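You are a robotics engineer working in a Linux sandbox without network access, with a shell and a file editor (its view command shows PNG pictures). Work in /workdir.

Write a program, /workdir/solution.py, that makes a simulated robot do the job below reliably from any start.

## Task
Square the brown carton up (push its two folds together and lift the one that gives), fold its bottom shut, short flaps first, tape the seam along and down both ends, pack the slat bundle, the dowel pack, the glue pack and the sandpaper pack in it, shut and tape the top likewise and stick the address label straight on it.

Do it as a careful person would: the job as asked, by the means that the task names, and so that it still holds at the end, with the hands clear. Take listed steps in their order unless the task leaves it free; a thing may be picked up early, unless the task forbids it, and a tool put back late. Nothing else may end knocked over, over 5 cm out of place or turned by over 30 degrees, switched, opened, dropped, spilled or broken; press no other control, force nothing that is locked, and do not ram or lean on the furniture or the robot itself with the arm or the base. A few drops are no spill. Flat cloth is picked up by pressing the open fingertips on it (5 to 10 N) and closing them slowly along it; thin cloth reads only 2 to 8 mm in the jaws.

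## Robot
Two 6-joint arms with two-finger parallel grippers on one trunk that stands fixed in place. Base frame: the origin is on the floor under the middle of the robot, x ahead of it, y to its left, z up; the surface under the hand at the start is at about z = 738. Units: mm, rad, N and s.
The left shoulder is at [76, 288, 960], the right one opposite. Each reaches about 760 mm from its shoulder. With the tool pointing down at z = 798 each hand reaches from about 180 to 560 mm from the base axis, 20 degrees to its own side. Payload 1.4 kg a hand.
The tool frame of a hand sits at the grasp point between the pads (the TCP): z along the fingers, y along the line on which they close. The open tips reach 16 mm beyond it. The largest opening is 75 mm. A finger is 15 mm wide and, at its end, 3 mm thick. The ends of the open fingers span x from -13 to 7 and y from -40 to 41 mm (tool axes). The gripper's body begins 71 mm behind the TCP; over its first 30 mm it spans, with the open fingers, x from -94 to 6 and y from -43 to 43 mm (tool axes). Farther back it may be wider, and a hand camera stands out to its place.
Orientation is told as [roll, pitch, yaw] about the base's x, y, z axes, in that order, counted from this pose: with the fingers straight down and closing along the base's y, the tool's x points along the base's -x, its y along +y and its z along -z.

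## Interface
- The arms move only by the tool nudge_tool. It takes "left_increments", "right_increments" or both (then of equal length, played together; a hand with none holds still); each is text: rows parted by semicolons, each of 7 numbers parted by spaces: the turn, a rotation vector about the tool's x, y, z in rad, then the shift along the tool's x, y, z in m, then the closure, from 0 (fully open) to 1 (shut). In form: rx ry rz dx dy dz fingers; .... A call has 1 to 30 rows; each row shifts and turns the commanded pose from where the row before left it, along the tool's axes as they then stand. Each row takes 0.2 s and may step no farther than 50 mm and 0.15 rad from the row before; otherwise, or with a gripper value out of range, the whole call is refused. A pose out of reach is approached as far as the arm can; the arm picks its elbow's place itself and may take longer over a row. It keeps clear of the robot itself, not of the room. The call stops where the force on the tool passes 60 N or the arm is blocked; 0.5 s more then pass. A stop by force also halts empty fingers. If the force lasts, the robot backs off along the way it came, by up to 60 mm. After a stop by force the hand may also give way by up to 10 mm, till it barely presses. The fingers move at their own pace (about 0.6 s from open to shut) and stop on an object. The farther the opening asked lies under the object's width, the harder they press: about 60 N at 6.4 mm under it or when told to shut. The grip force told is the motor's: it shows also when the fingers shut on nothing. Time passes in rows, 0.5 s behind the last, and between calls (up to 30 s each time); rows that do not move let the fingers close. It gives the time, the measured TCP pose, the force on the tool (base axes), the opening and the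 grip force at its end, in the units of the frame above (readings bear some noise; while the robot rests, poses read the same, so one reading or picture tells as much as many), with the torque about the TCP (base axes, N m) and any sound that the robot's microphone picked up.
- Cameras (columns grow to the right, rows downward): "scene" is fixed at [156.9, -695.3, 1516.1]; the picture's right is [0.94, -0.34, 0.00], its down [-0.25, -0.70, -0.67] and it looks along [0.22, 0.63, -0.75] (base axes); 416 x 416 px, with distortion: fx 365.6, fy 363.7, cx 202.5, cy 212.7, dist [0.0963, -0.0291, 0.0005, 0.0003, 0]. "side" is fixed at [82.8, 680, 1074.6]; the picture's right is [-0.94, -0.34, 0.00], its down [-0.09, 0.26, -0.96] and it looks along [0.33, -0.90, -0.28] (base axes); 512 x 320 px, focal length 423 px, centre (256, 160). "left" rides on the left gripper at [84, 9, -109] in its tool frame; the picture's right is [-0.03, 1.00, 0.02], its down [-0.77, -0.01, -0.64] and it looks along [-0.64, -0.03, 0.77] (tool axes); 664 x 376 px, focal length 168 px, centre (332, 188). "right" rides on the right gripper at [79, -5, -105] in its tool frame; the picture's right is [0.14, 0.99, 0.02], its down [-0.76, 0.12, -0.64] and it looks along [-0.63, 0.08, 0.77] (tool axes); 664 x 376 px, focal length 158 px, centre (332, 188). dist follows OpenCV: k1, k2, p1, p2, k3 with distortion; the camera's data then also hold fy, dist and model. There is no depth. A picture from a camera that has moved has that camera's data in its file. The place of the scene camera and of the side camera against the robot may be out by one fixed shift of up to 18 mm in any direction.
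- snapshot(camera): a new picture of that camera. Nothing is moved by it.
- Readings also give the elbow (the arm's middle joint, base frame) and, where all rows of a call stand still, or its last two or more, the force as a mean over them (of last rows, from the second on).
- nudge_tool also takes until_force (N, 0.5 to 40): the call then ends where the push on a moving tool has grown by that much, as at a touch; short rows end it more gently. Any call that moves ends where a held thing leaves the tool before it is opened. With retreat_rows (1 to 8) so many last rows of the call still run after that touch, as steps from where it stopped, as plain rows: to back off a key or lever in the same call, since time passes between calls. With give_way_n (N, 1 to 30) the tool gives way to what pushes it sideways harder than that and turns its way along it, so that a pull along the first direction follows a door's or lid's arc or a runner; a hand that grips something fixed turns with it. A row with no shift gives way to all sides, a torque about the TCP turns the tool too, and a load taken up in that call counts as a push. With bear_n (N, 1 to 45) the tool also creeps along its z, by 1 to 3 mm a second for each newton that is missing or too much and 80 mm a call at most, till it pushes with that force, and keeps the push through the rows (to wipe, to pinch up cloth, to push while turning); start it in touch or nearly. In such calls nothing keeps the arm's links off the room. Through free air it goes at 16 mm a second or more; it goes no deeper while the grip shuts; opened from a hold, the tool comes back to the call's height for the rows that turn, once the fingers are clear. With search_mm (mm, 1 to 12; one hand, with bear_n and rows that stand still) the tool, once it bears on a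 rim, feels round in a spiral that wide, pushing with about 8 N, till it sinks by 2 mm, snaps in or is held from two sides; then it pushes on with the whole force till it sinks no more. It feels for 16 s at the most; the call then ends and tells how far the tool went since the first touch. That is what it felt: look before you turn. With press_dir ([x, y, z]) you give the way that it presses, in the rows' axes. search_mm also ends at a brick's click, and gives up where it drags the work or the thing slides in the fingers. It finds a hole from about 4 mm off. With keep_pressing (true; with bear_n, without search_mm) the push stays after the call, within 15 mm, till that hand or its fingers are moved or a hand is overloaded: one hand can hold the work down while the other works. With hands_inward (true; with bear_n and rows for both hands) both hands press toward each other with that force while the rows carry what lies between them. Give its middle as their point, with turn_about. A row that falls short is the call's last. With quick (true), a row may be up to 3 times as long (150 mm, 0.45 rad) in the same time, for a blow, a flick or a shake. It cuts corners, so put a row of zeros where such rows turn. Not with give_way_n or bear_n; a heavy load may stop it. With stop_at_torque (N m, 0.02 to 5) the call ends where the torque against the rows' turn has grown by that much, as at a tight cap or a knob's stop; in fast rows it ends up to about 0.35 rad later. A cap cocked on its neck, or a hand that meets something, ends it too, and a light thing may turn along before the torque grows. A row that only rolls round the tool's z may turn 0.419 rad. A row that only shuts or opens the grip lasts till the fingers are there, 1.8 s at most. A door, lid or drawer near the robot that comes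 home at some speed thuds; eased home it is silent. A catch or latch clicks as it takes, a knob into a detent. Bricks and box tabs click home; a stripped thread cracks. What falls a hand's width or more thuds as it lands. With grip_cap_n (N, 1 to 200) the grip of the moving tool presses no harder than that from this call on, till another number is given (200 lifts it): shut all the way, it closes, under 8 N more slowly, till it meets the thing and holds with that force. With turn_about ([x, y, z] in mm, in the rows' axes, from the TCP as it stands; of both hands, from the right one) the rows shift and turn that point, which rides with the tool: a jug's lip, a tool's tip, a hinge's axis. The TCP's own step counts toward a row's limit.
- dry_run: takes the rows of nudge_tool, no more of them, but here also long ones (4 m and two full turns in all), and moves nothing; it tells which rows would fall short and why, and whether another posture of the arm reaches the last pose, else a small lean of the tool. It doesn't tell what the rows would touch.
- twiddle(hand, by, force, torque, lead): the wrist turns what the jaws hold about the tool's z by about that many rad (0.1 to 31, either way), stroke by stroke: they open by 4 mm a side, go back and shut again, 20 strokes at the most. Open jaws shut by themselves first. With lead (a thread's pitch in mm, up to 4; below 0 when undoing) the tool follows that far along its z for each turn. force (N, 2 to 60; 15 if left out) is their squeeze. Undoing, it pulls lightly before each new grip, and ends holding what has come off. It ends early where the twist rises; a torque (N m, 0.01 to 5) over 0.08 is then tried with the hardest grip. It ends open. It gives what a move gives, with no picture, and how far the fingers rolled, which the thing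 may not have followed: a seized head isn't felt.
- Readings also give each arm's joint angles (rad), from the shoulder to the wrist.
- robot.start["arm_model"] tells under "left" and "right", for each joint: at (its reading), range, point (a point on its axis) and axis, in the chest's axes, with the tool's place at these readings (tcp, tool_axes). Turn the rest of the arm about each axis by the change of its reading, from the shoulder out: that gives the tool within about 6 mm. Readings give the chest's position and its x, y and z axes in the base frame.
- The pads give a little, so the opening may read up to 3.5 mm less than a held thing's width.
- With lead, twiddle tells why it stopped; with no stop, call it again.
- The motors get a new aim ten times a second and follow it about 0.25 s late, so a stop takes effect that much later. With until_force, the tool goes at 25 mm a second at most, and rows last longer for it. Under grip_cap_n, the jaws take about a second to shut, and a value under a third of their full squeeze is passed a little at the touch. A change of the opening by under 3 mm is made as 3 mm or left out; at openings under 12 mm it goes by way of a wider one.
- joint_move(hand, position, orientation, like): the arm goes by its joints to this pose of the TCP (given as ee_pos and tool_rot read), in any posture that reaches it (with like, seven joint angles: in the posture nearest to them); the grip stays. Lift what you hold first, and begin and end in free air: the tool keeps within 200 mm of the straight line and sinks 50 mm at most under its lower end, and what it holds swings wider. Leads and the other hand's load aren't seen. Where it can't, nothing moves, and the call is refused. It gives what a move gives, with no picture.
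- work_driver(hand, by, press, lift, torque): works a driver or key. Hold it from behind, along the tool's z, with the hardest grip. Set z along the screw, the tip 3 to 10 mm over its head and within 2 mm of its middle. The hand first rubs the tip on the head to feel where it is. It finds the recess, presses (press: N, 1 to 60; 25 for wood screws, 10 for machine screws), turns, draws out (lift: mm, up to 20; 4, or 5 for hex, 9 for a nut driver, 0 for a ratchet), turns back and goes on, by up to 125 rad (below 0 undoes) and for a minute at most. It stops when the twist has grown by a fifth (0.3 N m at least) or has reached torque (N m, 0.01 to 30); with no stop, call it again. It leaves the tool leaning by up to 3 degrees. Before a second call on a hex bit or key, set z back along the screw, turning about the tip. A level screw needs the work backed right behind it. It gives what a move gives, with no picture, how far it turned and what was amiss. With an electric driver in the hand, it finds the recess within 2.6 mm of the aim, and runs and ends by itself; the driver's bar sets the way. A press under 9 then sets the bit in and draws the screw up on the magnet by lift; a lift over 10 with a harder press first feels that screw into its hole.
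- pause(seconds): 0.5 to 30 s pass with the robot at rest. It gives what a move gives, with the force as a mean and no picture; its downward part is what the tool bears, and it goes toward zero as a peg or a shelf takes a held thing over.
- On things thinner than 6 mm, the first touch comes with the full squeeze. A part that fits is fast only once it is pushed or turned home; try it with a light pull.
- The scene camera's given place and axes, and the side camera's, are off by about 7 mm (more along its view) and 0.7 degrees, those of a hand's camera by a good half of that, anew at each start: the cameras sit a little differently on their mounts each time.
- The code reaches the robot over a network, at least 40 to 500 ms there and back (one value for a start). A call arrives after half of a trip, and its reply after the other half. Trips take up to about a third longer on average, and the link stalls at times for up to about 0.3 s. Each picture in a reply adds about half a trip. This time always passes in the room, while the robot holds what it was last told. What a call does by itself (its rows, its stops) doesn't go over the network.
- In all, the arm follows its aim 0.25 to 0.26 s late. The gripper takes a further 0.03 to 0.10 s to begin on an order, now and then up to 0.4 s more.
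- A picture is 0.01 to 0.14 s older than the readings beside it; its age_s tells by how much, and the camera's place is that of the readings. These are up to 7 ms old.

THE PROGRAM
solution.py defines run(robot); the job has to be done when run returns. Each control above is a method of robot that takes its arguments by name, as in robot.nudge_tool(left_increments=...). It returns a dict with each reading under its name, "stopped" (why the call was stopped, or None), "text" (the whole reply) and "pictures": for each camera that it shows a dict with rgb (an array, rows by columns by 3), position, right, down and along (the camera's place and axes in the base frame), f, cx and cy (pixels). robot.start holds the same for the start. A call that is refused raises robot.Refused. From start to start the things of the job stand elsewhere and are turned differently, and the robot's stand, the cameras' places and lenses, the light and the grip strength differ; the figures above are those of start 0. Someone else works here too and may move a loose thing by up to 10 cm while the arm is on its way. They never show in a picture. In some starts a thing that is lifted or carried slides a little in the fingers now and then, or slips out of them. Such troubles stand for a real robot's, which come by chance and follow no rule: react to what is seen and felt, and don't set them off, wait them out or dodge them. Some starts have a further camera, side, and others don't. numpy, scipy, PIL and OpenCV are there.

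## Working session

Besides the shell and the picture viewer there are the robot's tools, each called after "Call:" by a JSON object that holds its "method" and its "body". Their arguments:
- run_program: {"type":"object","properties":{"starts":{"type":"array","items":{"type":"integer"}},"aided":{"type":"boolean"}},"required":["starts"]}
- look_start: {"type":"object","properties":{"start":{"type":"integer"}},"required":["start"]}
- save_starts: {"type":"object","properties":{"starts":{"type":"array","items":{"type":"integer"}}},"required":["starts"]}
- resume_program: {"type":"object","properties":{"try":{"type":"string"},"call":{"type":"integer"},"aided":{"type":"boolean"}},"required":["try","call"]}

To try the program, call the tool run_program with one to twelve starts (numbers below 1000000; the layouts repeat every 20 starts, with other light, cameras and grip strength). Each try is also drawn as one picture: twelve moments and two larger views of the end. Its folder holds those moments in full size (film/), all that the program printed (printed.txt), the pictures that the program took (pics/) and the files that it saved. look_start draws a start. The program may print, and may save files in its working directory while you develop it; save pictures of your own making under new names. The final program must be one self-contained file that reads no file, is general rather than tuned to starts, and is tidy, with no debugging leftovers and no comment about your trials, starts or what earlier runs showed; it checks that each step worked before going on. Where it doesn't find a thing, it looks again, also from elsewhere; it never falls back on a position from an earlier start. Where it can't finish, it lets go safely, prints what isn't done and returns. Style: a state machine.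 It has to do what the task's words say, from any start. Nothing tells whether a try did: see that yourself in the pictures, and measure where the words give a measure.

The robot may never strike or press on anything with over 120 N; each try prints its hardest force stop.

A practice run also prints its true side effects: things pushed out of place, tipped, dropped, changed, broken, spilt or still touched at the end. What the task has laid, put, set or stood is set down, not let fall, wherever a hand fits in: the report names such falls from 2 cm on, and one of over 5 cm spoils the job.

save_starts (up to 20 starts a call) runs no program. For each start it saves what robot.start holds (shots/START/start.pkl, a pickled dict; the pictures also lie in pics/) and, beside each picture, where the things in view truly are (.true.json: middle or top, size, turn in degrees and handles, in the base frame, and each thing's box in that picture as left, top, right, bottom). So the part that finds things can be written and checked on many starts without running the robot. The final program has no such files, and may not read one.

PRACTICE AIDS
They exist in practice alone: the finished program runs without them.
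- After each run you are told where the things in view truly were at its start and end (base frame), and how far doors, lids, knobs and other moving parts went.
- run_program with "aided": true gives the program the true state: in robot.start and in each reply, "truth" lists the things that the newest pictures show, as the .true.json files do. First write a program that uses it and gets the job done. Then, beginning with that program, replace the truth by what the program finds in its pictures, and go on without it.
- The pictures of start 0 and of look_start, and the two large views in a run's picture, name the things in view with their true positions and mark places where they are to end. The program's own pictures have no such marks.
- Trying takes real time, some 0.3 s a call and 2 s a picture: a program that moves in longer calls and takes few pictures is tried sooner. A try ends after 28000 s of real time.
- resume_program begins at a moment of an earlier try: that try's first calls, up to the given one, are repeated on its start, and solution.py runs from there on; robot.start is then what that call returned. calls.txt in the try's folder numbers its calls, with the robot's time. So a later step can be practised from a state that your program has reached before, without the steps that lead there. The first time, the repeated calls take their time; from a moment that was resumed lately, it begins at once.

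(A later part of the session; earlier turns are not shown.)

Call:
{"method": "run_program", "body": {"starts": [268,269,270,272,273,274,275,277,279,260,261,265]}}

```text
start 268: the program ran to its end; ended at 1938 s after 993 calls; force stops 0; side effects: none; picture: runs/103_start268/film.png
truly, at the start (base frame, mm): brown carton middle [393.0, -45.0, 750.0], turned -98.0 degrees; slat bundle middle [360.0, 284.0, 760.0], turned -147.0 degrees; brown carton inside top [349.0, -39.0, 836.0], turned -98.0 degrees; dowel pack middle [520.0, 319.0, 764.0], turned -152.0 degrees; glue pack middle [586.0, 112.0, 765.0], turned -1.0 degrees; sandpaper pack middle [647.0, -147.0, 760.0], turned 96.0 degrees; address label middle [556.0, -415.0, 823.0], turned -98.0 degrees; brown carton back wall middle [371.0, -213.0, 760.0], turned to 178.0 degrees (shut 90.0, open 0.0); brown carton back bottom flap middle [278.0, -201.0, 760.0], turned to 0.0 degrees (shut 90.0, open 0.0); brown carton back top flap middle [464.0, -226.0, 760.0], turned to 0.0 degrees (shut 90.0, open 0.0); brown carton front bottom flap middle [300.0, -33.0, 750.0], turned to 0.0 degrees (shut 90.0, open 0.0); brown carton left wall middle [398.0, -10.0, 757.0], turned to 2.0 degrees (shut 90.0, open 0.0); brown carton left bottom flap middle [309.0, 2.0, 757.0], turned to 0.0 degrees (shut 90.0, open 0.0); brown carton front top flap middle [486.0, -57.0, 750.0], turned to 0.0 degrees (shut 90.0, open 0.0); brown carton left top flap middle [487.0, -22.0, 757.0], turned to 0.0 degrees (shut 90.0, open 0.0); red tape gun middle [358.0, -492.0, 777.0], turned -2.0 degrees
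truly, at the end (base frame, mm): brown carton middle [457.0, 36.0, 800.0], turned -68.0 degrees; slat bundle middle [403.0, 20.0, 767.0], turned -67.0 degrees; brown carton inside top [376.0, 4.0, 756.0], turned -68.0 degrees; dowel pack middle [332.0, 38.0, 785.0], turned -70.0 degrees; glue pack middle [395.0, 37.0, 795.0], turned 112.0 degrees; sandpaper pack middle [349.0, -24.0, 766.0], turned -70.0 degrees; address label middle [343.0, -12.0, 853.0], turned 22.0 degrees; red tape gun middle [350.0, -497.0, 777.0], turned 4.0 degrees; label feeder middle [582.0, -418.0, 785.0], turned -98.0 degrees; brown carton left wall middle [331.0, 116.0, 800.0], turned to 89.2 degrees (shut 90.0, open 0.0); brown carton left top flap middle [348.0, 76.0, 847.0], turned to 89.8 degrees (shut 90.0, open 0.0); brown carton right wall middle [422.0, -110.0, 800.0], turned to 89.2 degrees (shut 90.0, open 0.0); brown carton right top flap middle [406.0, -70.0, 847.0], turned to 89.8 degrees (shut 90.0, open 0.0)
truly, parts that move: brown carton back wall turns from 90 (shut) to 0 (open) degrees: 178 at the start, 45 to 178 on the way, 90.8 at the end; brown carton back bottom flap turns from 90 (shut) to 0 (open) degrees: 0 at the start, -23.5 to 90.4 on the way, 90 at the end; brown carton back top flap turns from 90 (shut) to 0 (open) degrees: 0 at the start, -20.5 to 90.3 on the way, 90.1 at the end; brown carton front bottom flap turns from 90 (shut) to 0 (open) degrees: 0 at the start, -3 to 90.4 on the way, 90 at the end; brown carton left wall turns from 90 (shut) to 0 (open) degrees: 2 at the start, 2 to 135 on the way, 89.2 at the end; brown carton left bottom flap turns from 90 (shut) to 0 (open) degrees: 0 at the start, 0 to 159.8 on the way, 89.7 at the end; brown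 carton front top flap turns from 90 (shut) to 0 (open) degrees: 0 at the start, -2 to 90.3 on the way, 90.1 at the end; brown carton left top flap turns from 90 (shut) to 0 (open) degrees: 0 at the start, 0 to 110.5 on the way, 89.8 at the end
pack: the move ended early: stopped in row 8 (left hand): the held thing left the tool; the commanded pose is now the measured one

start 269: the program ran to its end; ended at 2290 s after 1081 calls; force stops 0; side effects: none; picture: runs/103_start269/film.png
truly, at the start (base frame, mm): brown carton middle [412.0, -93.0, 738.0], turned -84.0 degrees; slat bundle middle [380.0, 155.0, 748.0], turned 173.0 degrees; brown carton inside top [367.0, -98.0, 825.0], turned -84.0 degrees; dowel pack middle [625.0, -21.0, 754.0], turned -53.0 degrees; glue pack middle [542.0, 182.0, 755.0], turned -47.0 degrees; sandpaper pack middle [424.0, 291.0, 750.0], turned -135.0 degrees; address label middle [603.0, -431.0, 812.0], turned -123.0 degrees; brown carton back bottom flap middle [337.0, -273.0, 748.0], turned to 0.0 degrees (shut 90.0, open 0.0); brown carton back wall middle [431.0, -262.0, 748.0], turned to 178.0 degrees (shut 90.0, open 0.0); brown carton front bottom flap middle [319.0, -104.0, 738.0], turned to 0.0 degrees (shut 90.0, open 0.0); brown carton right bottom flap middle [345.0, -307.0, 741.0], turned to -0.0 degrees (shut 90.0, open 0.0); brown carton left bottom flap middle [319.0, -69.0, 745.0], turned to 0.0 degrees (shut 90.0, open 0.0); brown carton right wall middle [435.0, -297.0, 741.0], turned to 2.0 degrees (shut 90.0, open 0.0); brown carton left wall middle [408.0, -59.0, 745.0], turned to 2.0 degrees (shut 90.0, open 0.0); brown carton back top flap middle [524.0, -252.0, 748.0],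 turned to 0.0 degrees (shut 90.0, open 0.0); brown carton front top flap middle [505.0, -83.0, 738.0], turned to 0.0 degrees (shut 90.0, open 0.0)
truly, at the end (base frame, mm): brown carton middle [473.0, 32.0, 789.0], turned -65.0 degrees; slat bundle middle [427.0, 17.0, 756.0], turned -69.0 degrees; brown carton inside top [394.0, -4.0, 744.0], turned -65.0 degrees; dowel pack middle [357.0, 1.0, 786.0], turned 111.0 degrees; glue pack middle [417.0, 31.0, 786.0], turned 114.0 degrees; sandpaper pack middle [355.0, 5.0, 756.0], turned 111.0 degrees; address label middle [361.0, -15.0, 842.0], turned 24.0 degrees; red tape gun middle [319.0, -516.0, 766.0], turned 63.0 degrees; label feeder middle [624.0, -446.0, 774.0], turned -123.0 degrees; brown carton right top flap middle [427.0, -76.0, 836.0], turned to 89.9 degrees (shut 90.0, open 0.0); brown carton right wall middle [444.0, -115.0, 789.0], turned to 89.9 degrees (shut 90.0, open 0.0); brown carton left wall middle [343.0, 106.0, 789.0], turned to 89.9 degrees (shut 90.0, open 0.0); brown carton left top flap middle [361.0, 67.0, 836.0], turned to 89.9 degrees (shut 90.0, open 0.0)
truly, parts that move: brown carton back bottom flap turns from 90 (shut) to 0 (open) degrees: 0 at the start, -22.9 to 90.4 on the way, 90 at the end; brown carton back wall turns from 90 (shut) to 0 (open) degrees: 178 at the start, 45 to 178 on the way, 90.1 at the end; brown carton front bottom flap turns from 90 (shut) to 0 (open) degrees: 0 at the start, -0.8 to 90.3 on the way, 90 at the end; brown carton right bottom flap turns from 90 (shut) to 0 (open) degrees: -0 at the start, -1 to 156.7 on the way, 89.7 at the end; brown carton left bottom flap turns from 90 (shut) to 0 (open) degrees: 0 at the start, 0 to 152.9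 on the way, 89.7 at the end; brown carton right wall turns from 90 (shut) to 0 (open) degrees: 2 at the start, 2 to 135 on the way, 89.9 at the end; brown carton left wall turns from 90 (shut) to 0 (open) degrees: 2 at the start, 2 to 135 on the way, 89.9 at the end; brown carton back top flap turns from 90 (shut) to 0 (open) degrees: 0 at the start, -20.4 to 90.3 on the way, 90.2 at the end
tape: the move ended early: stopped in row 6 (right hand): the held thing left the tool; the commanded pose is now the measured one
ready gun: the move ended early: stopped in row 8 (right hand): the held thing left the tool; the commanded pose is now the measured one

start 270: the program ran to its end; ended at 2020 s after 1094 calls; force stops 0; side effects: none; picture: runs/103_start270/film.png
truly, at the start (base frame, mm): brown carton middle [406.0, -7.0, 736.0], turned -103.0 degrees; slat bundle middle [471.0, 188.0, 746.0], turned -24.0 degrees; brown carton inside top [362.0, 2.0, 822.0], turned -103.0 degrees; dowel pack middle [700.0, 215.0, 750.0], turned -110.0 degrees; glue pack middle [446.0, 395.0, 752.0], turned -4.0 degrees; sandpaper pack middle [502.0, 303.0, 746.0], turned -26.0 degrees; address label middle [609.0, -264.0, 809.0], turned -83.0 degrees; brown carton back bottom flap middle [276.0, -152.0, 746.0], turned to 0.0 degrees (shut 90.0, open 0.0); brown carton back wall middle [368.0, -173.0, 746.0], turned to 178.0 degrees (shut 90.0, open 0.0); brown carton front bottom flap middle [314.0, 13.0, 736.0], turned to 0.0 degrees (shut 90.0, open 0.0); brown carton left bottom flap middle [326.0, 47.0, 743.0], turned to 0.0 degrees (shut 90.0, open 0.0); brown carton left wall middle [413.0, 27.0, 743.0], turned to 2.0 degrees (shut 90.0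, open 0.0); brown carton back top flap middle [460.0, -194.0, 746.0], turned to 0.0 degrees (shut 90.0, open 0.0); brown carton front top flap middle [497.0, -28.0, 736.0], turned to 0.0 degrees (shut 90.0, open 0.0); brown carton left top flap middle [501.0, 7.0, 743.0], turned to 0.0 degrees (shut 90.0, open 0.0); red tape gun middle [394.0, -423.0, 763.0], turned 23.0 degrees
truly, at the end (base frame, mm): brown carton middle [459.0, 24.0, 786.0], turned -67.0 degrees; slat bundle middle [413.0, 14.0, 753.0], turned 110.0 degrees; brown carton inside top [379.0, -10.0, 742.0], turned -67.0 degrees; dowel pack middle [338.0, -7.0, 781.0], turned -66.0 degrees; glue pack middle [399.0, 28.0, 782.0], turned 113.0 degrees; sandpaper pack middle [342.0, -8.0, 752.0], turned -65.0 degrees; address label middle [340.0, -26.0, 839.0], turned 24.0 degrees; red tape gun middle [397.0, -423.0, 763.0], turned 34.0 degrees; brown carton right top flap middle [409.0, -83.0, 833.0], turned to 89.8 degrees (shut 90.0, open 0.0); brown carton right wall middle [426.0, -123.0, 786.0], turned to 89.9 degrees (shut 90.0, open 0.0); brown carton left wall middle [331.0, 102.0, 786.0], turned to 89.9 degrees (shut 90.0, open 0.0); brown carton left top flap middle [348.0, 62.0, 833.0], turned to 89.8 degrees (shut 90.0, open 0.0); label feeder middle [635.0, -261.0, 771.0], turned -83.0 degrees
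truly, parts that move: brown carton back bottom flap turns from 90 (shut) to 0 (open) degrees: 0 at the start, -22.5 to 90.4 on the way, 90 at the end; brown carton back wall turns from 90 (shut) to 0 (open) degrees: 178 at the start, 45 to 178 on the way, 90.1 at the end; brown carton front bottom flap turns from 90 (shut) to 0 (open) degrees: 0 at the start, -5.9 to 90.5 on the way, 90 at the end; brown carton left bottom flap turns from 90 (shut) to 0 (open) degrees: 0 at the start, -0.9 to 160.2 on the way, 89.7 at the end; brown carton left wall turns from 90 (shut) to 0 (open) degrees: 2 at the start, 2 to 135 on the way, 89.9 at the end; brown carton back top flap turns from 90 (shut) to 0 (open) degrees: 0 at the start, -19 to 90.3 on the way, 89.9 at the end; brown carton front top flap turns from 90 (shut) to 0 (open) degrees: 0 at the start, -0.1 to 90.3 on the way, 90 at the end; brown carton left top flap turns from 90 (shut) to 0 (open) degrees: 0 at the start, 0 to 110.3 on the way, 89.8 at the end
fold short: the flap hasn't gone down

start 272: the program ran to its end; ended at 1885 s after 1010 calls; force stops 0; side effects: none; picture: runs/103_start272/film.png
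truly, at the start (base frame, mm): brown carton middle [439.0, -19.0, 733.0], turned -77.0 degrees; slat bundle middle [536.0, 250.0, 743.0], turned 13.0 degrees; brown carton inside top [395.0, -29.0, 819.0], turned -77.0 degrees; dowel pack middle [442.0, 365.0, 747.0], turned 151.0 degrees; glue pack middle [664.0, 61.0, 748.0], turned -7.0 degrees; sandpaper pack middle [597.0, 364.0, 743.0], turned -3.0 degrees; address label middle [686.0, -184.0, 806.0], turned -77.0 degrees; brown carton front bottom flap middle [347.0, -40.0, 733.0], turned to 0.0 degrees (shut 90.0, open 0.0); brown carton back bottom flap middle [385.0, -206.0, 742.0], turned to 0.0 degrees (shut 90.0, open 0.0); brown carton left bottom flap middle [343.0, -5.0, 740.0], turned to 0.0 degrees (shut 90.0, open 0.0); brown carton right bottom flap middle [397.0, -239.0, 736.0], turned to -0.0 degrees (shut 90.0, open 0.0); brown carton back wall middle [477.0, -185.0, 742.0], turned to 178.0 degrees (shut 90.0, open 0.0); brown carton left wall middle [431.0, 15.0, 740.0], turned to 2.0 degrees (shut 90.0, open 0.0); brown carton front top flap middle [530.0, 2.0, 733.0], turned to 0.0 degrees (shut 90.0, open 0.0); brown carton back top flap middle [568.0, -164.0, 742.0], turned to 0.0 degrees (shut 90.0, open 0.0); brown carton left top flap middle [518.0, 35.0, 740.0], turned to 0.0 degrees (shut 90.0, open 0.0)
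truly, at the end (base frame, mm): brown carton middle [459.0, 31.0, 783.0], turned -69.0 degrees; slat bundle middle [418.0, 8.0, 750.0], turned 107.0 degrees; brown carton inside top [378.0, 0.0, 739.0], turned -69.0 degrees; dowel pack middle [344.0, 7.0, 778.0], turned -69.0 degrees; glue pack middle [400.0, 32.0, 779.0], turned 110.0 degrees; address label middle [335.0, -9.0, 836.0], turned 20.0 degrees; red tape gun middle [549.0, -427.0, 760.0], turned 10.0 degrees; brown carton left wall middle [334.0, 114.0, 783.0], turned to 89.9 degrees (shut 90.0, open 0.0); brown carton right wall middle [421.0, -114.0, 783.0], turned to 89.9 degrees (shut 90.0, open 0.0); brown carton right top flap middle [406.0, -73.0, 830.0], turned to 89.8 degrees (shut 90.0, open 0.0); brown carton left top flap middle [349.0, 74.0, 830.0], turned to 89.8 degrees (shut 90.0, open 0.0)
truly, parts that move: brown carton front bottom flap turns from 90 (shut) to 0 (open) degrees: 0 at the start, -1.7 to 90.3 on the way, 90 at the end; brown carton back bottom flap turns from 90 (shut) to 0 (open) degrees: 0 at the start, -22.4 to 90.3 on the way, 90 at the end; brown carton left bottom flap turns from 90 (shut) to 0 (open) degrees: 0 at the start, 0 to 125.5 on the way, 89.7 at the end; brown carton right bottom flap turns from 90 (shut) to 0 (open) degrees: -0 at the start, -0 to 159.2 on the way, 89.7 at the end; brown carton back wall turns from 90 (shut) to 0 (open) degrees: 178 at the start, 45 to 178 on the way, 90.1 at the end; brown carton left wall turns from 90 (shut) to 0 (open) degrees: 2 at the start, 2 to 135 on the way, 89.9 at the end; brown carton front top flap turns from 90 (shut) to 0 (open) degrees: 0 at the start, -0.7 to 90.3 on the way, 90.1 at the end; brown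 carton back top flap turns from 90 (shut) to 0 (open) degrees: 0 at the start, -20.3 to 90.2 on the way, 90.1 at the end
tip over: the carton has slipped out
pack: the slat bundle has moved

start 273: the program ran to its end; ended at 2106 s after 945 calls; force stops 0; side effects: none; picture: runs/103_start273/film.png
truly, at the start (base frame, mm): brown carton middle [299.0, 36.0, 735.0], turned -75.0 degrees; slat bundle middle [320.0, 224.0, 745.0], turned -179.0 degrees; brown carton inside top [256.0, 24.0, 822.0], turned -75.0 degrees; dowel pack middle [406.0, 337.0, 749.0], turned 55.0 degrees; glue pack middle [229.0, 300.0, 750.0], turned -175.0 degrees; sandpaper pack middle [494.0, 159.0, 745.0], turned -137.0 degrees; address label middle [542.0, -211.0, 808.0], turned -91.0 degrees; brown carton back wall middle [344.0, -128.0, 745.0], turned to 178.0 degrees (shut 90.0, open 0.0); brown carton back bottom flap middle [254.0, -153.0, 745.0], turned to 0.0 degrees (shut 90.0, open 0.0); brown carton right wall middle [353.0, -162.0, 738.0], turned to 2.0 degrees (shut 90.0, open 0.0); brown carton back top flap middle [435.0, -103.0, 745.0], turned to 0.0 degrees (shut 90.0, open 0.0); brown carton right bottom flap middle [267.0, -186.0, 738.0], turned to -0.0 degrees (shut 90.0, open 0.0); brown carton right top flap middle [440.0, -138.0, 738.0], turned to -0.0 degrees (shut 90.0, open 0.0); brown carton left wall middle [290.0, 70.0, 742.0], turned to 2.0 degrees (shut 90.0, open 0.0); brown carton front bottom flap middle [209.0, 11.0, 735.0], turned to 0.0 degrees (shut 90.0, open 0.0); brown carton front top flap middle [390.0, 61.0, 735.0], turned to 0.0 degrees (shut 90.0, open 0.0)
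truly, at the end (base frame, mm): brown carton middle [444.0, 75.0, 785.0], turned -66.0 degrees; slat bundle middle [395.0, 64.0, 752.0], turned -66.0 degrees; brown carton inside top [365.0, 40.0, 741.0], turned -66.0 degrees; dowel pack middle [324.0, 43.0, 779.0], turned 112.0 degrees; glue pack middle [385.0, 77.0, 781.0], turned -65.0 degrees; sandpaper pack middle [323.0, 49.0, 751.0], turned -68.0 degrees; address label middle [334.0, 24.0, 838.0], turned 25.0 degrees; red tape gun middle [409.0, -421.0, 762.0], turned 33.0 degrees; brown carton left top flap middle [332.0, 112.0, 832.0], turned to 89.8 degrees (shut 90.0, open 0.0); brown carton left wall middle [314.0, 152.0, 786.0], turned to 90.6 degrees (shut 90.0, open 0.0); label feeder middle [568.0, -211.0, 771.0], turned -91.0 degrees; brown carton front top flap middle [405.0, 58.0, 836.0], turned to 90.0 degrees (shut 90.0, open 0.0)
truly, parts that move: brown carton back wall turns from 90 (shut) to 0 (open) degrees: 178 at the start, 45 to 178 on the way, 89.4 at the end; brown carton back bottom flap turns from 90 (shut) to 0 (open) degrees: 0 at the start, -20.2 to 90.3 on the way, 90 at the end; brown carton right wall turns from 90 (shut) to 0 (open) degrees: 2 at the start, 2 to 135 on the way, 90.6 at the end; brown carton back top flap turns from 90 (shut) to 0 (open) degrees: 0 at the start, -21.5 to 90.3 on the way, 89.9 at the end; brown carton right bottom flap turns from 90 (shut) to 0 (open) degrees: -0 at the start, -0.6 to 153.5 on the way, 89.7 at the end; brown carton right top flap turns from 90 (shut) to 0 (open) degrees: -0 at the start, -1.1 to 107.5 on the way, 89.8 at the end; brown carton left wall turns from 90 (shut) to 0 (open) degrees: 2 at the start, 2 to 135 on the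 way, 90.6 at the end; brown carton front bottom flap turns from 90 (shut) to 0 (open) degrees: 0 at the start, -5.2 to 90.4 on the way, 90 at the end

start 274: the program ran to its end; ended at 2391 s after 1071 calls; force stops 0; side effects: none; picture: runs/103_start274/film.png
truly, at the start (base frame, mm): brown carton middle [249.0, -142.0, 735.0], turned -121.0 degrees; slat bundle middle [428.0, 175.0, 745.0], turned 142.0 degrees; brown carton inside top [211.0, -120.0, 822.0], turned -121.0 degrees; dowel pack middle [444.0, -17.0, 749.0], turned -74.0 degrees; glue pack middle [581.0, -81.0, 750.0], turned -62.0 degrees; sandpaper pack middle [413.0, -267.0, 745.0], turned -138.0 degrees; address label middle [254.0, -546.0, 809.0], turned -121.0 degrees; brown carton back top flap middle [244.0, -336.0, 745.0], turned to 0.0 degrees (shut 90.0, open 0.0); brown carton left bottom flap middle [190.0, -66.0, 742.0], turned to 0.0 degrees (shut 90.0, open 0.0); brown carton left wall middle [267.0, -112.0, 742.0], turned to 2.0 degrees (shut 90.0, open 0.0); brown carton back wall middle [163.0, -289.0, 745.0], turned to 178.0 degrees (shut 90.0, open 0.0); brown carton front bottom flap middle [168.0, -95.0, 735.0], turned to 0.0 degrees (shut 90.0, open 0.0); brown carton front top flap middle [330.0, -190.0, 735.0], turned to 0.0 degrees (shut 90.0, open 0.0); brown carton left top flap middle [345.0, -158.0, 742.0], turned to 0.0 degrees (shut 90.0, open 0.0); brown carton back bottom flap middle [82.0, -241.0, 745.0], turned to 0.0 degrees (shut 90.0, open 0.0); label feeder middle [277.0, -559.0, 771.0], turned -121.0 degrees
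truly, at the end (base frame, mm): brown carton middle [475.0, -14.0, 786.0], turned -94.0 degrees; slat bundle middle [421.0, 4.0, 753.0], turned -92.0 degrees; brown carton inside top [388.0, -9.0, 741.0], turned -94.0 degrees; dowel pack middle [359.0, 29.0, 772.0], turned 90.0 degrees; glue pack middle [420.0, -14.0, 781.0], turned -91.0 degrees; sandpaper pack middle [356.0, -31.0, 751.0], turned -90.0 degrees; address label middle [354.0, -4.0, 839.0], turned -4.0 degrees; label feeder middle [277.0, -559.0, 771.0], turned -121.0 degrees; carton leaflet middle [621.0, -380.0, 866.0], turned -118.0 degrees; brown carton right wall middle [380.0, -131.0, 786.0], turned to 89.5 degrees (shut 90.0, open 0.0); brown carton right top flap middle [383.0, -88.0, 833.0], turned to 89.8 degrees (shut 90.0, open 0.0); brown carton left wall middle [395.0, 112.0, 786.0], turned to 89.5 degrees (shut 90.0, open 0.0); brown carton left top flap middle [393.0, 69.0, 833.0], turned to 89.8 degrees (shut 90.0, open 0.0)
truly, parts that move: brown carton back top flap turns from 90 (shut) to 0 (open) degrees: 0 at the start, -21.6 to 90.2 on the way, 90.1 at the end; brown carton left bottom flap turns from 90 (shut) to 0 (open) degrees: 0 at the start, -0.4 to 153.8 on the way, 89.7 at the end; brown carton left wall turns from 90 (shut) to 0 (open) degrees: 2 at the start, 2 to 135 on the way, 89.5 at the end; brown carton back wall turns from 90 (shut) to 0 (open) degrees: 178 at the start, 45 to 178 on the way, 90.5 at the end; brown carton front bottom flap turns from 90 (shut) to 0 (open) degrees: 0 at the start, -1.5 to 90.3 on the way, 90 at the end; brown carton front top flap turns from 90 (shut) to 0 (open) degrees: 0 at the start, -2.2 to 90.3 on the way, 90.1 at the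 end; brown carton left top flap turns from 90 (shut) to 0 (open) degrees: 0 at the start, -0.2 to 105.1 on the way, 89.8 at the end; brown carton back bottom flap turns from 90 (shut) to 0 (open) degrees: 0 at the start, -20.8 to 90.4 on the way, 90 at the end
ready gun: the tape gun has moved

start 275: the program ran to its end; ended at 1921 s after 1059 calls; force stops 0; side effects: none; picture: runs/103_start275/film.png
truly, at the start (base frame, mm): brown carton middle [359.0, -124.0, 743.0], turned -95.0 degrees; slat bundle middle [432.0, 63.0, 753.0], turned 157.0 degrees; brown carton inside top [314.0, -120.0, 829.0], turned -95.0 degrees; dowel pack middle [409.0, 261.0, 758.0], turned -146.0 degrees; glue pack middle [562.0, 162.0, 759.0], turned -159.0 degrees; sandpaper pack middle [557.0, -165.0, 754.0], turned 106.0 degrees; address label middle [516.0, -497.0, 816.0], turned -103.0 degrees; brown carton back wall middle [343.0, -293.0, 753.0], turned to 178.0 degrees (shut 90.0, open 0.0); brown carton back bottom flap middle [249.0, -285.0, 753.0], turned to 0.0 degrees (shut 90.0, open 0.0); brown carton back top flap middle [436.0, -302.0, 753.0], turned to 0.0 degrees (shut 90.0, open 0.0); brown carton front bottom flap middle [265.0, -116.0, 743.0], turned to 0.0 degrees (shut 90.0, open 0.0); brown carton left wall middle [362.0, -89.0, 750.0], turned to 2.0 degrees (shut 90.0, open 0.0); brown carton left bottom flap middle [272.0, -81.0, 750.0], turned to 0.0 degrees (shut 90.0, open 0.0); brown carton front top flap middle [452.0, -133.0, 743.0], turned to 0.0 degrees (shut 90.0, open 0.0); brown carton left top flap middle [451.0, -97.0, 750.0], turned to 0.0 degrees (shut 90.0, open 0.0); red tape gun middle [297.0, -519.0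, 770.0], turned 33.0 degrees
truly, at the end (base frame, mm): brown carton middle [454.0, 35.0, 793.0], turned -61.0 degrees; slat bundle middle [409.0, 8.0, 760.0], turned -60.0 degrees; brown carton inside top [378.0, -8.0, 749.0], turned -61.0 degrees; dowel pack middle [353.0, -23.0, 788.0], turned 120.0 degrees; glue pack middle [402.0, 23.0, 790.0], turned -60.0 degrees; sandpaper pack middle [365.0, -45.0, 760.0], turned 119.0 degrees; address label middle [345.0, -27.0, 846.0], turned 28.0 degrees; red tape gun middle [297.0, -525.0, 770.0], turned 38.0 degrees; label feeder middle [541.0, -503.0, 778.0], turned -103.0 degrees; brown carton right top flap middle [417.0, -79.0, 840.0], turned to 89.7 degrees (shut 90.0, open 0.0); brown carton right wall middle [439.0, -116.0, 793.0], turned to 88.4 degrees (shut 90.0, open 0.0); brown carton left wall middle [319.0, 96.0, 793.0], turned to 88.4 degrees (shut 90.0, open 0.0); brown carton left top flap middle [342.0, 59.0, 840.0], turned to 89.7 degrees (shut 90.0, open 0.0); brown carton back top flap middle [343.0, -34.0, 844.0], turned to 89.7 degrees (shut 90.0, open 0.0)
truly, parts that move: brown carton back wall turns from 90 (shut) to 0 (open) degrees: 178 at the start, 45 to 178 on the way, 91.6 at the end; brown carton back bottom flap turns from 90 (shut) to 0 (open) degrees: 0 at the start, -22.1 to 90.3 on the way, 90 at the end; brown carton back top flap turns from 90 (shut) to 0 (open) degrees: 0 at the start, -22.7 to 90.3 on the way, 89.7 at the end; brown carton front bottom flap turns from 90 (shut) to 0 (open) degrees: 0 at the start, -5.3 to 90.4 on the way, 90 at the end; brown carton left wall turns from 90 (shut) to 0 (open) degrees: 2 at the start, 2 to 135 on the way, 88.4 at the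 end; brown carton left bottom flap turns from 90 (shut) to 0 (open) degrees: 0 at the start, 0 to 159.8 on the way, 89.7 at the end; brown carton front top flap turns from 90 (shut) to 0 (open) degrees: 0 at the start, -2.7 to 90.3 on the way, 90 at the end; brown carton left top flap turns from 90 (shut) to 0 (open) degrees: 0 at the start, 0 to 101.1 on the way, 89.7 at the end
clear space: the slat bundle has moved
fold short: the flap hasn't gone down
tip over: the carton has slipped out

start 277: the program ran to its end; ended at 2164 s after 993 calls; force stops 0; side effects: none; picture: runs/103_start277/film.png
truly, at the start (base frame, mm): brown carton middle [328.0, -128.0, 739.0], turned -101.0 degrees; slat bundle middle [381.0, 73.0, 749.0], turned -28.0 degrees; brown carton inside top [284.0, -119.0, 825.0], turned -101.0 degrees; dowel pack middle [304.0, 264.0, 753.0], turned 119.0 degrees; glue pack middle [447.0, 250.0, 754.0], turned 8.0 degrees; sandpaper pack middle [579.0, -128.0, 749.0], turned 39.0 degrees; address label middle [467.0, -507.0, 812.0], turned -101.0 degrees; brown carton front top flap middle [420.0, -146.0, 739.0], turned to 0.0 degrees (shut 90.0, open 0.0); brown carton left wall middle [334.0, -93.0, 746.0], turned to 2.0 degrees (shut 90.0, open 0.0); brown carton back wall middle [295.0, -294.0, 749.0], turned to 178.0 degrees (shut 90.0, open 0.0); brown carton left top flap middle [423.0, -111.0, 746.0], turned to 0.0 degrees (shut 90.0, open 0.0); brown carton back top flap middle [387.0, -312.0, 749.0], turned to 0.0 degrees (shut 90.0, open 0.0); brown carton right wall middle [288.0, -329.0, 742.0], turned to 2.0 degrees (shut 90.0, open 0.0); brown carton front bottom flap middle [236.0, -109.0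, 739.0], turned to 0.0 degrees (shut 90.0, open 0.0); brown carton left bottom flap middle [246.0, -76.0, 746.0], turned to 0.0 degrees (shut 90.0, open 0.0); brown carton right top flap middle [376.0, -346.0, 742.0], turned to -0.0 degrees (shut 90.0, open 0.0)
truly, at the end (base frame, mm): brown carton middle [455.0, 31.0, 789.0], turned -66.0 degrees; slat bundle middle [410.0, 13.0, 756.0], turned 114.0 degrees; brown carton inside top [376.0, -4.0, 745.0], turned -66.0 degrees; dowel pack middle [346.0, -12.0, 782.0], turned -66.0 degrees; glue pack middle [401.0, 32.0, 785.0], turned -68.0 degrees; sandpaper pack middle [357.0, -33.0, 755.0], turned -65.0 degrees; address label middle [339.0, -16.0, 842.0], turned 23.0 degrees; label feeder middle [492.0, -512.0, 774.0], turned -101.0 degrees; red tape gun middle [254.0, -550.0, 766.0], turned -12.0 degrees; brown carton right wall middle [425.0, -116.0, 789.0], turned to 89.8 degrees (shut 90.0, open 0.0); brown carton right top flap middle [408.0, -76.0, 836.0], turned to 89.8 degrees (shut 90.0, open 0.0); brown carton left wall middle [326.0, 107.0, 789.0], turned to 89.8 degrees (shut 90.0, open 0.0); brown carton left top flap middle [344.0, 68.0, 836.0], turned to 89.8 degrees (shut 90.0, open 0.0)
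truly, parts that move: brown carton front top flap turns from 90 (shut) to 0 (open) degrees: 0 at the start, -0.9 to 90.3 on the way, 90.1 at the end; brown carton left wall turns from 90 (shut) to 0 (open) degrees: 2 at the start, 2 to 135 on the way, 89.8 at the end; brown carton back wall turns from 90 (shut) to 0 (open) degrees: 178 at the start, 45 to 178 on the way, 90.2 at the end; brown carton left top flap turns from 90 (shut) to 0 (open) degrees: 0 at the start, 0 to 102 on the way, 89.8 at the end; brown carton back top flap turns from 90 (shut) to 0 (open) degrees: 0 at the start, -20.7 to 90.2 on the way, 90.1 at the end; brown carton right wall turns from 90 (shut) to 0 (open) degrees: 2 at the start, 2 to 135 on the way, 89.8 at the end; brown carton front bottom flap turns from 90 (shut) to 0 (open) degrees: 0 at the start, 0 to 90.3 on the way, 90 at the end; brown carton left bottom flap turns from 90 (shut) to 0 (open) degrees: 0 at the start, -0.2 to 118.4 on the way, 89.7 at the end
clear space: the move ended early: stopped in row 5 (left hand): the held thing left the tool; the commanded pose is now the measured one
recover: the slat bundle has slipped out

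start 279: the program ran to its end; ended at 2445 s after 1066 calls; force stops 0; side effects: none; picture: runs/103_start279/film.png
truly, at the start (base frame, mm): brown carton middle [434.0, 152.0, 744.0], turned -98.0 degrees; slat bundle middle [285.0, 339.0, 754.0], turned -148.0 degrees; brown carton inside top [390.0, 158.0, 830.0], turned -98.0 degrees; dowel pack middle [636.0, 142.0, 757.0], turned 73.0 degrees; glue pack middle [547.0, 465.0, 758.0], turned -42.0 degrees; sandpaper pack middle [363.0, 555.0, 754.0], turned 48.0 degrees; address label middle [639.0, -67.0, 817.0], turned -91.0 degrees; red tape gun middle [572.0, -297.0, 771.0], turned 37.0 degrees; brown carton right bottom flap middle [317.0, -39.0, 747.0], turned to -0.0 degrees (shut 90.0, open 0.0); brown carton right wall middle [406.0, -51.0, 747.0], turned to 2.0 degrees (shut 90.0, open 0.0); brown carton back bottom flap middle [318.0, -3.0, 754.0], turned to 0.0 degrees (shut 90.0, open 0.0); brown carton back wall middle [411.0, -16.0, 754.0], turned to 178.0 degrees (shut 90.0, open 0.0); brown carton back top flap middle [504.0, -29.0, 754.0], turned to 0.0 degrees (shut 90.0, open 0.0); brown carton left bottom flap middle [350.0, 199.0, 751.0], turned to 0.0 degrees (shut 90.0, open 0.0)
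truly, at the end (base frame, mm): brown carton middle [440.0, -58.0, 794.0], turned -122.0 degrees; slat bundle middle [401.0, -29.0, 761.0], turned -124.0 degrees; brown carton inside top [366.0, -12.0, 750.0], turned -122.0 degrees; dowel pack middle [353.0, 23.0, 787.0], turned -124.0 degrees; glue pack middle [411.0, -11.0, 789.0], turned 56.0 degrees; sandpaper pack middle [354.0, 24.0, 760.0], turned 56.0 degrees; address label middle [400.0, -32.0, 847.0], turned -32.0 degrees; red tape gun middle [572.0, -296.0, 771.0], turned 44.0 degrees; brown carton right top flap middle [323.0, -79.0, 841.0], turned to 89.9 degrees (shut 90.0, open 0.0); brown carton right wall middle [301.0, -115.0, 794.0], turned to 89.3 degrees (shut 90.0, open 0.0); brown carton left top flap middle [408.0, 54.0, 841.0], turned to 89.9 degrees (shut 90.0, open 0.0); brown carton left wall middle [431.0, 91.0, 794.0], turned to 89.3 degrees (shut 90.0, open 0.0); brown carton front top flap middle [403.0, -35.0, 845.0], turned to 90.1 degrees (shut 90.0, open 0.0)
truly, parts that move: brown carton right bottom flap turns from 90 (shut) to 0 (open) degrees: -0 at the start, -0.4 to 153.7 on the way, 89.7 at the end; brown carton right wall turns from 90 (shut) to 0 (open) degrees: 2 at the start, 2 to 135 on the way, 89.3 at the end; brown carton back bottom flap turns from 90 (shut) to 0 (open) degrees: 0 at the start, -21.1 to 90.4 on the way, 90 at the end; brown carton back wall turns from 90 (shut) to 0 (open) degrees: 178 at the start, 45 to 178 on the way, 90.7 at the end; brown carton back top flap turns from 90 (shut) to 0 (open) degrees: 0 at the start, -20.6 to 90.3 on the way, 90.1 at the end; brown carton left bottom flap turns from 90 (shut) to 0 (open) degrees: 0 at the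 start, -0.9 to 159.2 on the way, 89.7 at the end; brown carton left wall turns from 90 (shut) to 0 (open) degrees: 2 at the start, 2 to 135 on the way, 89.3 at the end; brown carton front bottom flap turns from 90 (shut) to 0 (open) degrees: 0 at the start, -3.8 to 90.5 on the way, 90 at the end
survey: the leaflet isn't found

start 260: the program ran to its end; ended at 2469 s after 1051 calls; force stops 0; side effects: none; picture: runs/103_start260/film.png
truly, at the start (base frame, mm): brown carton middle [326.0, -129.0, 740.0], turned -94.0 degrees; slat bundle middle [342.0, 55.0, 750.0], turned -11.0 degrees; brown carton inside top [281.0, -125.0, 827.0], turned -94.0 degrees; dowel pack middle [316.0, 240.0, 754.0], turned -93.0 degrees; glue pack middle [571.0, -87.0, 755.0], turned 47.0 degrees; sandpaper pack middle [569.0, 123.0, 750.0], turned 93.0 degrees; address label middle [509.0, -488.0, 814.0], turned -94.0 degrees; brown carton back wall middle [313.0, -298.0, 750.0], turned to 178.0 degrees (shut 90.0, open 0.0); brown carton back bottom flap middle [219.0, -291.0, 750.0], turned to 0.0 degrees (shut 90.0, open 0.0); brown carton back top flap middle [407.0, -305.0, 750.0], turned to 0.0 degrees (shut 90.0, open 0.0); brown carton front bottom flap middle [232.0, -122.0, 740.0], turned to 0.0 degrees (shut 90.0, open 0.0); brown carton left wall middle [328.0, -94.0, 747.0], turned to 2.0 degrees (shut 90.0, open 0.0); brown carton front top flap middle [419.0, -136.0, 740.0], turned to 0.0 degrees (shut 90.0, open 0.0); brown carton left bottom flap middle [239.0, -87.0, 747.0], turned to 0.0 degrees (shut 90.0, open 0.0); brown carton left top flap middle [418.0, -100.0, 747.0], turned to 0.0 degrees (shut 90.0, open 0.0); red tape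 gun middle [303.0, -563.0, 767.0], turned -38.0 degrees
truly, at the end (base frame, mm): brown carton middle [457.0, 27.0, 791.0], turned -68.0 degrees; slat bundle middle [413.0, 7.0, 757.0], turned 110.0 degrees; brown carton inside top [376.0, -6.0, 746.0], turned -68.0 degrees; dowel pack middle [344.0, 1.0, 784.0], turned 111.0 degrees; glue pack middle [409.0, 5.0, 786.0], turned 112.0 degrees; sandpaper pack middle [346.0, 0.0, 756.0], turned -69.0 degrees; address label middle [340.0, -20.0, 844.0], turned 22.0 degrees; red tape gun middle [290.0, -569.0, 767.0], turned -33.0 degrees; label feeder middle [535.0, -490.0, 776.0], turned -94.0 degrees; brown carton right wall middle [423.0, -120.0, 791.0], turned to 89.2 degrees (shut 90.0, open 0.0); brown carton right top flap middle [406.0, -80.0, 838.0], turned to 89.7 degrees (shut 90.0, open 0.0); brown carton left wall middle [331.0, 106.0, 791.0], turned to 89.2 degrees (shut 90.0, open 0.0); brown carton left top flap middle [348.0, 66.0, 838.0], turned to 89.7 degrees (shut 90.0, open 0.0)
truly, parts that move: brown carton back wall turns from 90 (shut) to 0 (open) degrees: 178 at the start, 45 to 178 on the way, 90.8 at the end; brown carton back bottom flap turns from 90 (shut) to 0 (open) degrees: 0 at the start, -22.5 to 90.5 on the way, 90 at the end; brown carton back top flap turns from 90 (shut) to 0 (open) degrees: 0 at the start, -20.6 to 90.3 on the way, 89.8 at the end; brown carton front bottom flap turns from 90 (shut) to 0 (open) degrees: 0 at the start, -2.3 to 90.5 on the way, 90 at the end; brown carton left wall turns from 90 (shut) to 0 (open) degrees: 2 at the start, 2 to 135 on the way, 89.2 at the end; brown carton front top flap turns from 90 (shut) to 0 (open) degrees: 0 at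 the start, -0.8 to 90.3 on the way, 90 at the end; brown carton left bottom flap turns from 90 (shut) to 0 (open) degrees: 0 at the start, -0.5 to 160 on the way, 89.7 at the end; brown carton left top flap turns from 90 (shut) to 0 (open) degrees: 0 at the start, 0 to 102.7 on the way, 89.7 at the end
clear space: the move ended early: stopped in row 5 (left hand): the held thing left the tool; the commanded pose is now the measured one
clear space: the slat bundle has moved
clear space: the dowel pack has moved

start 261: the program ran to its end; ended at 2362 s after 1030 calls; force stops 0; side effects: none; picture: runs/103_start261/film.png
truly, at the start (base frame, mm): brown carton middle [365.0, 106.0, 750.0], turned -54.0 degrees; slat bundle middle [406.0, 437.0, 760.0], turned -125.0 degrees; brown carton inside top [329.0, 80.0, 836.0], turned -54.0 degrees; dowel pack middle [254.0, 376.0, 764.0], turned 35.0 degrees; glue pack middle [581.0, 242.0, 765.0], turned -59.0 degrees; sandpaper pack middle [598.0, 100.0, 760.0], turned 136.0 degrees; address label middle [758.0, -226.0, 823.0], turned -83.0 degrees; brown carton front bottom flap middle [289.0, 51.0, 750.0], turned to 0.0 degrees (shut 90.0, open 0.0); brown carton left bottom flap middle [272.0, 81.0, 757.0], turned to 0.0 degrees (shut 90.0, open 0.0); brown carton left wall middle [344.0, 135.0, 757.0], turned to 2.0 degrees (shut 90.0, open 0.0); brown carton left top flap middle [417.0, 188.0, 757.0], turned to 0.0 degrees (shut 90.0, open 0.0); brown carton back bottom flap middle [390.0, -86.0, 760.0], turned to 0.0 degrees (shut 90.0, open 0.0); brown carton front top flap middle [441.0, 162.0, 750.0], turned to 0.0 degrees (shut 90.0, open 0.0); brown carton back wall middle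 [465.0, -31.0, 760.0], turned to 178.0 degrees (shut 90.0, open 0.0); brown carton back top flap middle [541.0, 25.0, 760.0], turned to 0.0 degrees (shut 90.0, open 0.0)
truly, at the end (base frame, mm): brown carton middle [475.0, 44.0, 800.0], turned -65.0 degrees; slat bundle middle [431.0, 27.0, 767.0], turned -69.0 degrees; dowel pack middle [366.0, 11.0, 795.0], turned 113.0 degrees; glue pack middle [421.0, 49.0, 796.0], turned 112.0 degrees; sandpaper pack middle [363.0, 16.0, 767.0], turned -66.0 degrees; address label middle [361.0, -9.0, 853.0], turned 25.0 degrees; red tape gun middle [520.0, -357.0, 777.0], turned -30.0 degrees; brown carton left wall middle [346.0, 115.0, 800.0], turned to 87.7 degrees (shut 90.0, open 0.0); brown carton left top flap middle [366.0, 77.0, 847.0], turned to 89.9 degrees (shut 90.0, open 0.0); brown carton right top flap middle [430.0, -67.0, 847.0], turned to 89.9 degrees (shut 90.0, open 0.0); brown carton right wall middle [449.0, -106.0, 800.0], turned to 87.7 degrees (shut 90.0, open 0.0)
truly, parts that move: brown carton front bottom flap turns from 90 (shut) to 0 (open) degrees: 0 at the start, -3.1 to 90.3 on the way, 90 at the end; brown carton left bottom flap turns from 90 (shut) to 0 (open) degrees: 0 at the start, -0.4 to 153 on the way, 89.7 at the end; brown carton left wall turns from 90 (shut) to 0 (open) degrees: 2 at the start, 2 to 135 on the way, 87.7 at the end; brown carton left top flap turns from 90 (shut) to 0 (open) degrees: 0 at the start, 0 to 104.8 on the way, 89.9 at the end; brown carton back bottom flap turns from 90 (shut) to 0 (open) degrees: 0 at the start, -20.9 to 90.5 on the way, 90 at the end; brown carton front top flap turns from 90 (shut) to 0 (open) degrees: 0 at the start, -3.2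 to 90.3 on the way, 90.1 at the end; brown carton back wall turns from 90 (shut) to 0 (open) degrees: 178 at the start, 45 to 178 on the way, 92.3 at the end; brown carton back top flap turns from 90 (shut) to 0 (open) degrees: 0 at the start, -22 to 90.3 on the way, 90.1 at the end
tip over: the carton has slipped out

start 265: the program ran to its end; ended at 1941 s after 965 calls; force stops 0; side effects: none; picture: runs/103_start265/film.png
truly, at the start (base frame, mm): brown carton middle [253.0, 16.0, 743.0], turned -90.0 degrees; slat bundle middle [331.0, 263.0, 752.0], turned -170.0 degrees; brown carton inside top [208.0, 16.0, 829.0], turned -90.0 degrees; dowel pack middle [310.0, 343.0, 756.0], turned -34.0 degrees; glue pack middle [477.0, 31.0, 757.0], turned 16.0 degrees; sandpaper pack middle [522.0, 357.0, 752.0], turned -97.0 degrees; address label middle [512.0, -216.0, 816.0], turned -84.0 degrees; brown carton back wall middle [253.0, -154.0, 752.0], turned to 178.0 degrees (shut 90.0, open 0.0); brown carton left wall middle [252.0, 51.0, 749.0], turned to 2.0 degrees (shut 90.0, open 0.0); brown carton front top flap middle [346.0, 16.0, 743.0], turned to 0.0 degrees (shut 90.0, open 0.0); brown carton back top flap middle [347.0, -153.0, 752.0], turned to 0.0 degrees (shut 90.0, open 0.0); brown carton left top flap middle [342.0, 52.0, 749.0], turned to 0.0 degrees (shut 90.0, open 0.0); brown carton right wall middle [254.0, -189.0, 746.0], turned to 2.0 degrees (shut 90.0, open 0.0); brown carton front bottom flap middle [159.0, 15.0, 743.0], turned to 0.0 degrees (shut 90.0, open 0.0); brown carton back bottom flap middle [160.0, -154.0, 752.0], turned to 0.0 degrees (shut 90.0, open 0.0); brown carton left bottom flap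 middle [162.0, 51.0, 749.0], turned to 0.0 degrees (shut 90.0, open 0.0)
truly, at the end (base frame, mm): brown carton middle [448.0, 74.0, 793.0], turned -65.0 degrees; slat bundle middle [397.0, 58.0, 760.0], turned -66.0 degrees; brown carton inside top [369.0, 38.0, 749.0], turned -65.0 degrees; dowel pack middle [330.0, 39.0, 784.0], turned 111.0 degrees; glue pack middle [390.0, 73.0, 787.0], turned 114.0 degrees; address label middle [332.0, 25.0, 846.0], turned 25.0 degrees; red tape gun middle [489.0, -418.0, 770.0], turned 58.0 degrees; brown carton left top flap middle [335.0, 110.0, 840.0], turned to 89.8 degrees (shut 90.0, open 0.0); brown carton left wall middle [317.0, 149.0, 793.0], turned to 90.9 degrees (shut 90.0, open 0.0); label feeder middle [538.0, -213.0, 778.0], turned -84.0 degrees; brown carton front top flap middle [409.0, 56.0, 844.0], turned to 90.1 degrees (shut 90.0, open 0.0); brown carton left bottom flap middle [335.0, 110.0, 746.0], turned to 89.7 degrees (shut 90.0, open 0.0); brown carton right wall middle [420.0, -71.0, 793.0], turned to 90.9 degrees (shut 90.0, open 0.0)
truly, parts that move: brown carton back wall turns from 90 (shut) to 0 (open) degrees: 178 at the start, 45 to 178 on the way, 89.1 at the end; brown carton left wall turns from 90 (shut) to 0 (open) degrees: 2 at the start, 2 to 135 on the way, 90.9 at the end; brown carton front top flap turns from 90 (shut) to 0 (open) degrees: 0 at the start, -1.4 to 90.3 on the way, 90.1 at the end; brown carton back top flap turns from 90 (shut) to 0 (open) degrees: 0 at the start, -16.9 to 90.3 on the way, 90.1 at the end; brown carton left top flap turns from 90 (shut) to 0 (open) degrees: 0 at the start, 0 to 104.8 on the way, 89.8 at the end; brown carton right wall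 turns from 90 (shut) to 0 (open) degrees: 2 at the start, 2 to 135 on the way, 90.9 at the end; brown carton front bottom flap turns from 90 (shut) to 0 (open) degrees: 0 at the start, -0.8 to 90.3 on the way, 90 at the end; brown carton back bottom flap turns from 90 (shut) to 0 (open) degrees: 0 at the start, -21.6 to 90.3 on the way, 90 at the end
```

```bash
cd /workdir; cmp solution.py dev/clean_103.py && echo same; ls runs/103_start268 runs/103_start268/film; ls runs/103_start268/pics | wc -l; ls runs/103_start268/pics | tail -12; for d in runs/103_*; do echo "== $d"; cat $d/printed.txt; done; cat dev/tp.py
```

```text
same
runs/103_start268:
calls.txt
film
film.png
pics
printed.txt
solution.py

runs/103_start268/film:
00_0s.png
01_76s.png
02_126s.png
03_182s.png
04_282s.png
05_441s.png
06_687s.png
07_899s.png
08_1112s.png
09_1310s.png
10_1613s.png
11_1938s.png
478
965_right.json
965_right.png
990_left.json
990_left.png
992_right.json
992_right.png
994_right.json
994_right.png
996_right.json
996_right.png
998_right.json
998_right.png
== runs/103_start260
clear space: the move ended early: stopped in row 5 (left hand): the held thing left the tool; the commanded pose is now the measured one
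clear space: the slat bundle has moved
clear space: the dowel pack has moved
== runs/103_start261
tip over: the carton has slipped out
== runs/103_start265
== runs/103_start268
pack: the move ended early: stopped in row 8 (left hand): the held thing left the tool; the commanded pose is now the measured one
== runs/103_start269
tape: the move ended early: stopped in row 6 (right hand): the held thing left the tool; the commanded pose is now the measured one
ready gun: the move ended early: stopped in row 8 (right hand): the held thing left the tool; the commanded pose is now the measured one
== runs/103_start270
fold short: the flap hasn't gone down
== runs/103_start272
tip over: the carton has slipped out
pack: the slat bundle has moved
== runs/103_start273
== runs/103_start274
ready gun: the tape gun has moved
== runs/103_start275
clear space: the slat bundle has moved
fold short: the flap hasn't gone down
tip over: the carton has slipped out
== runs/103_start277
clear space: the move ended early: stopped in row 5 (left hand): the held thing left the tool; the commanded pose is now the measured one
recover: the slat bundle has slipped out
== runs/103_start279
survey: the leaflet isn't found
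"""tp.py RUN call... : top and both end walls of the shut carton, unrolled"""
from lk import *
def unrolled(vs,c):
    T=top_of(c); s,y=np.meshgrid(np.arange(-225,225.),np.arange(-92,92.))
    P=apply(T,np.stack([np.clip(s,-124,124),y,-np.maximum(np.abs(s)-124,0)],-1).reshape(-1,3)).reshape(*s.shape,3); N=np.where((np.abs(s)>124)[...,None],np.sign(s)[...,None]*T[:3,0],T[:3,2])
    best=np.zeros(s.shape); im=np.zeros((*s.shape,3))
    for v in vs:
        d=v.pose[:3,3]-P; px=v.project(P); w=(d*N).sum(-1)/np.linalg.norm(d,axis=-1)*v.shows(px); im[w>best]=np.exp(v.colours(px))[w>best]-8; best=np.maximum(best,w)
    return np.uint8(255*(im.clip(0,255)/255)**.75)
if __name__=='__main__':
    ims=[]
    for a in sys.argv[1:]:
        if 'start' in a: L=looks(a); continue
        l=[l for l in L if l['call']==int(a) and l['who']=='inspect'][0]; im=unrolled(views(l),Carton(*l['truth'])); cv2.putText(im,a,(3,14),0,.45,(255,255,0),1); ims.append(im)
    sheet(ims,3)
```

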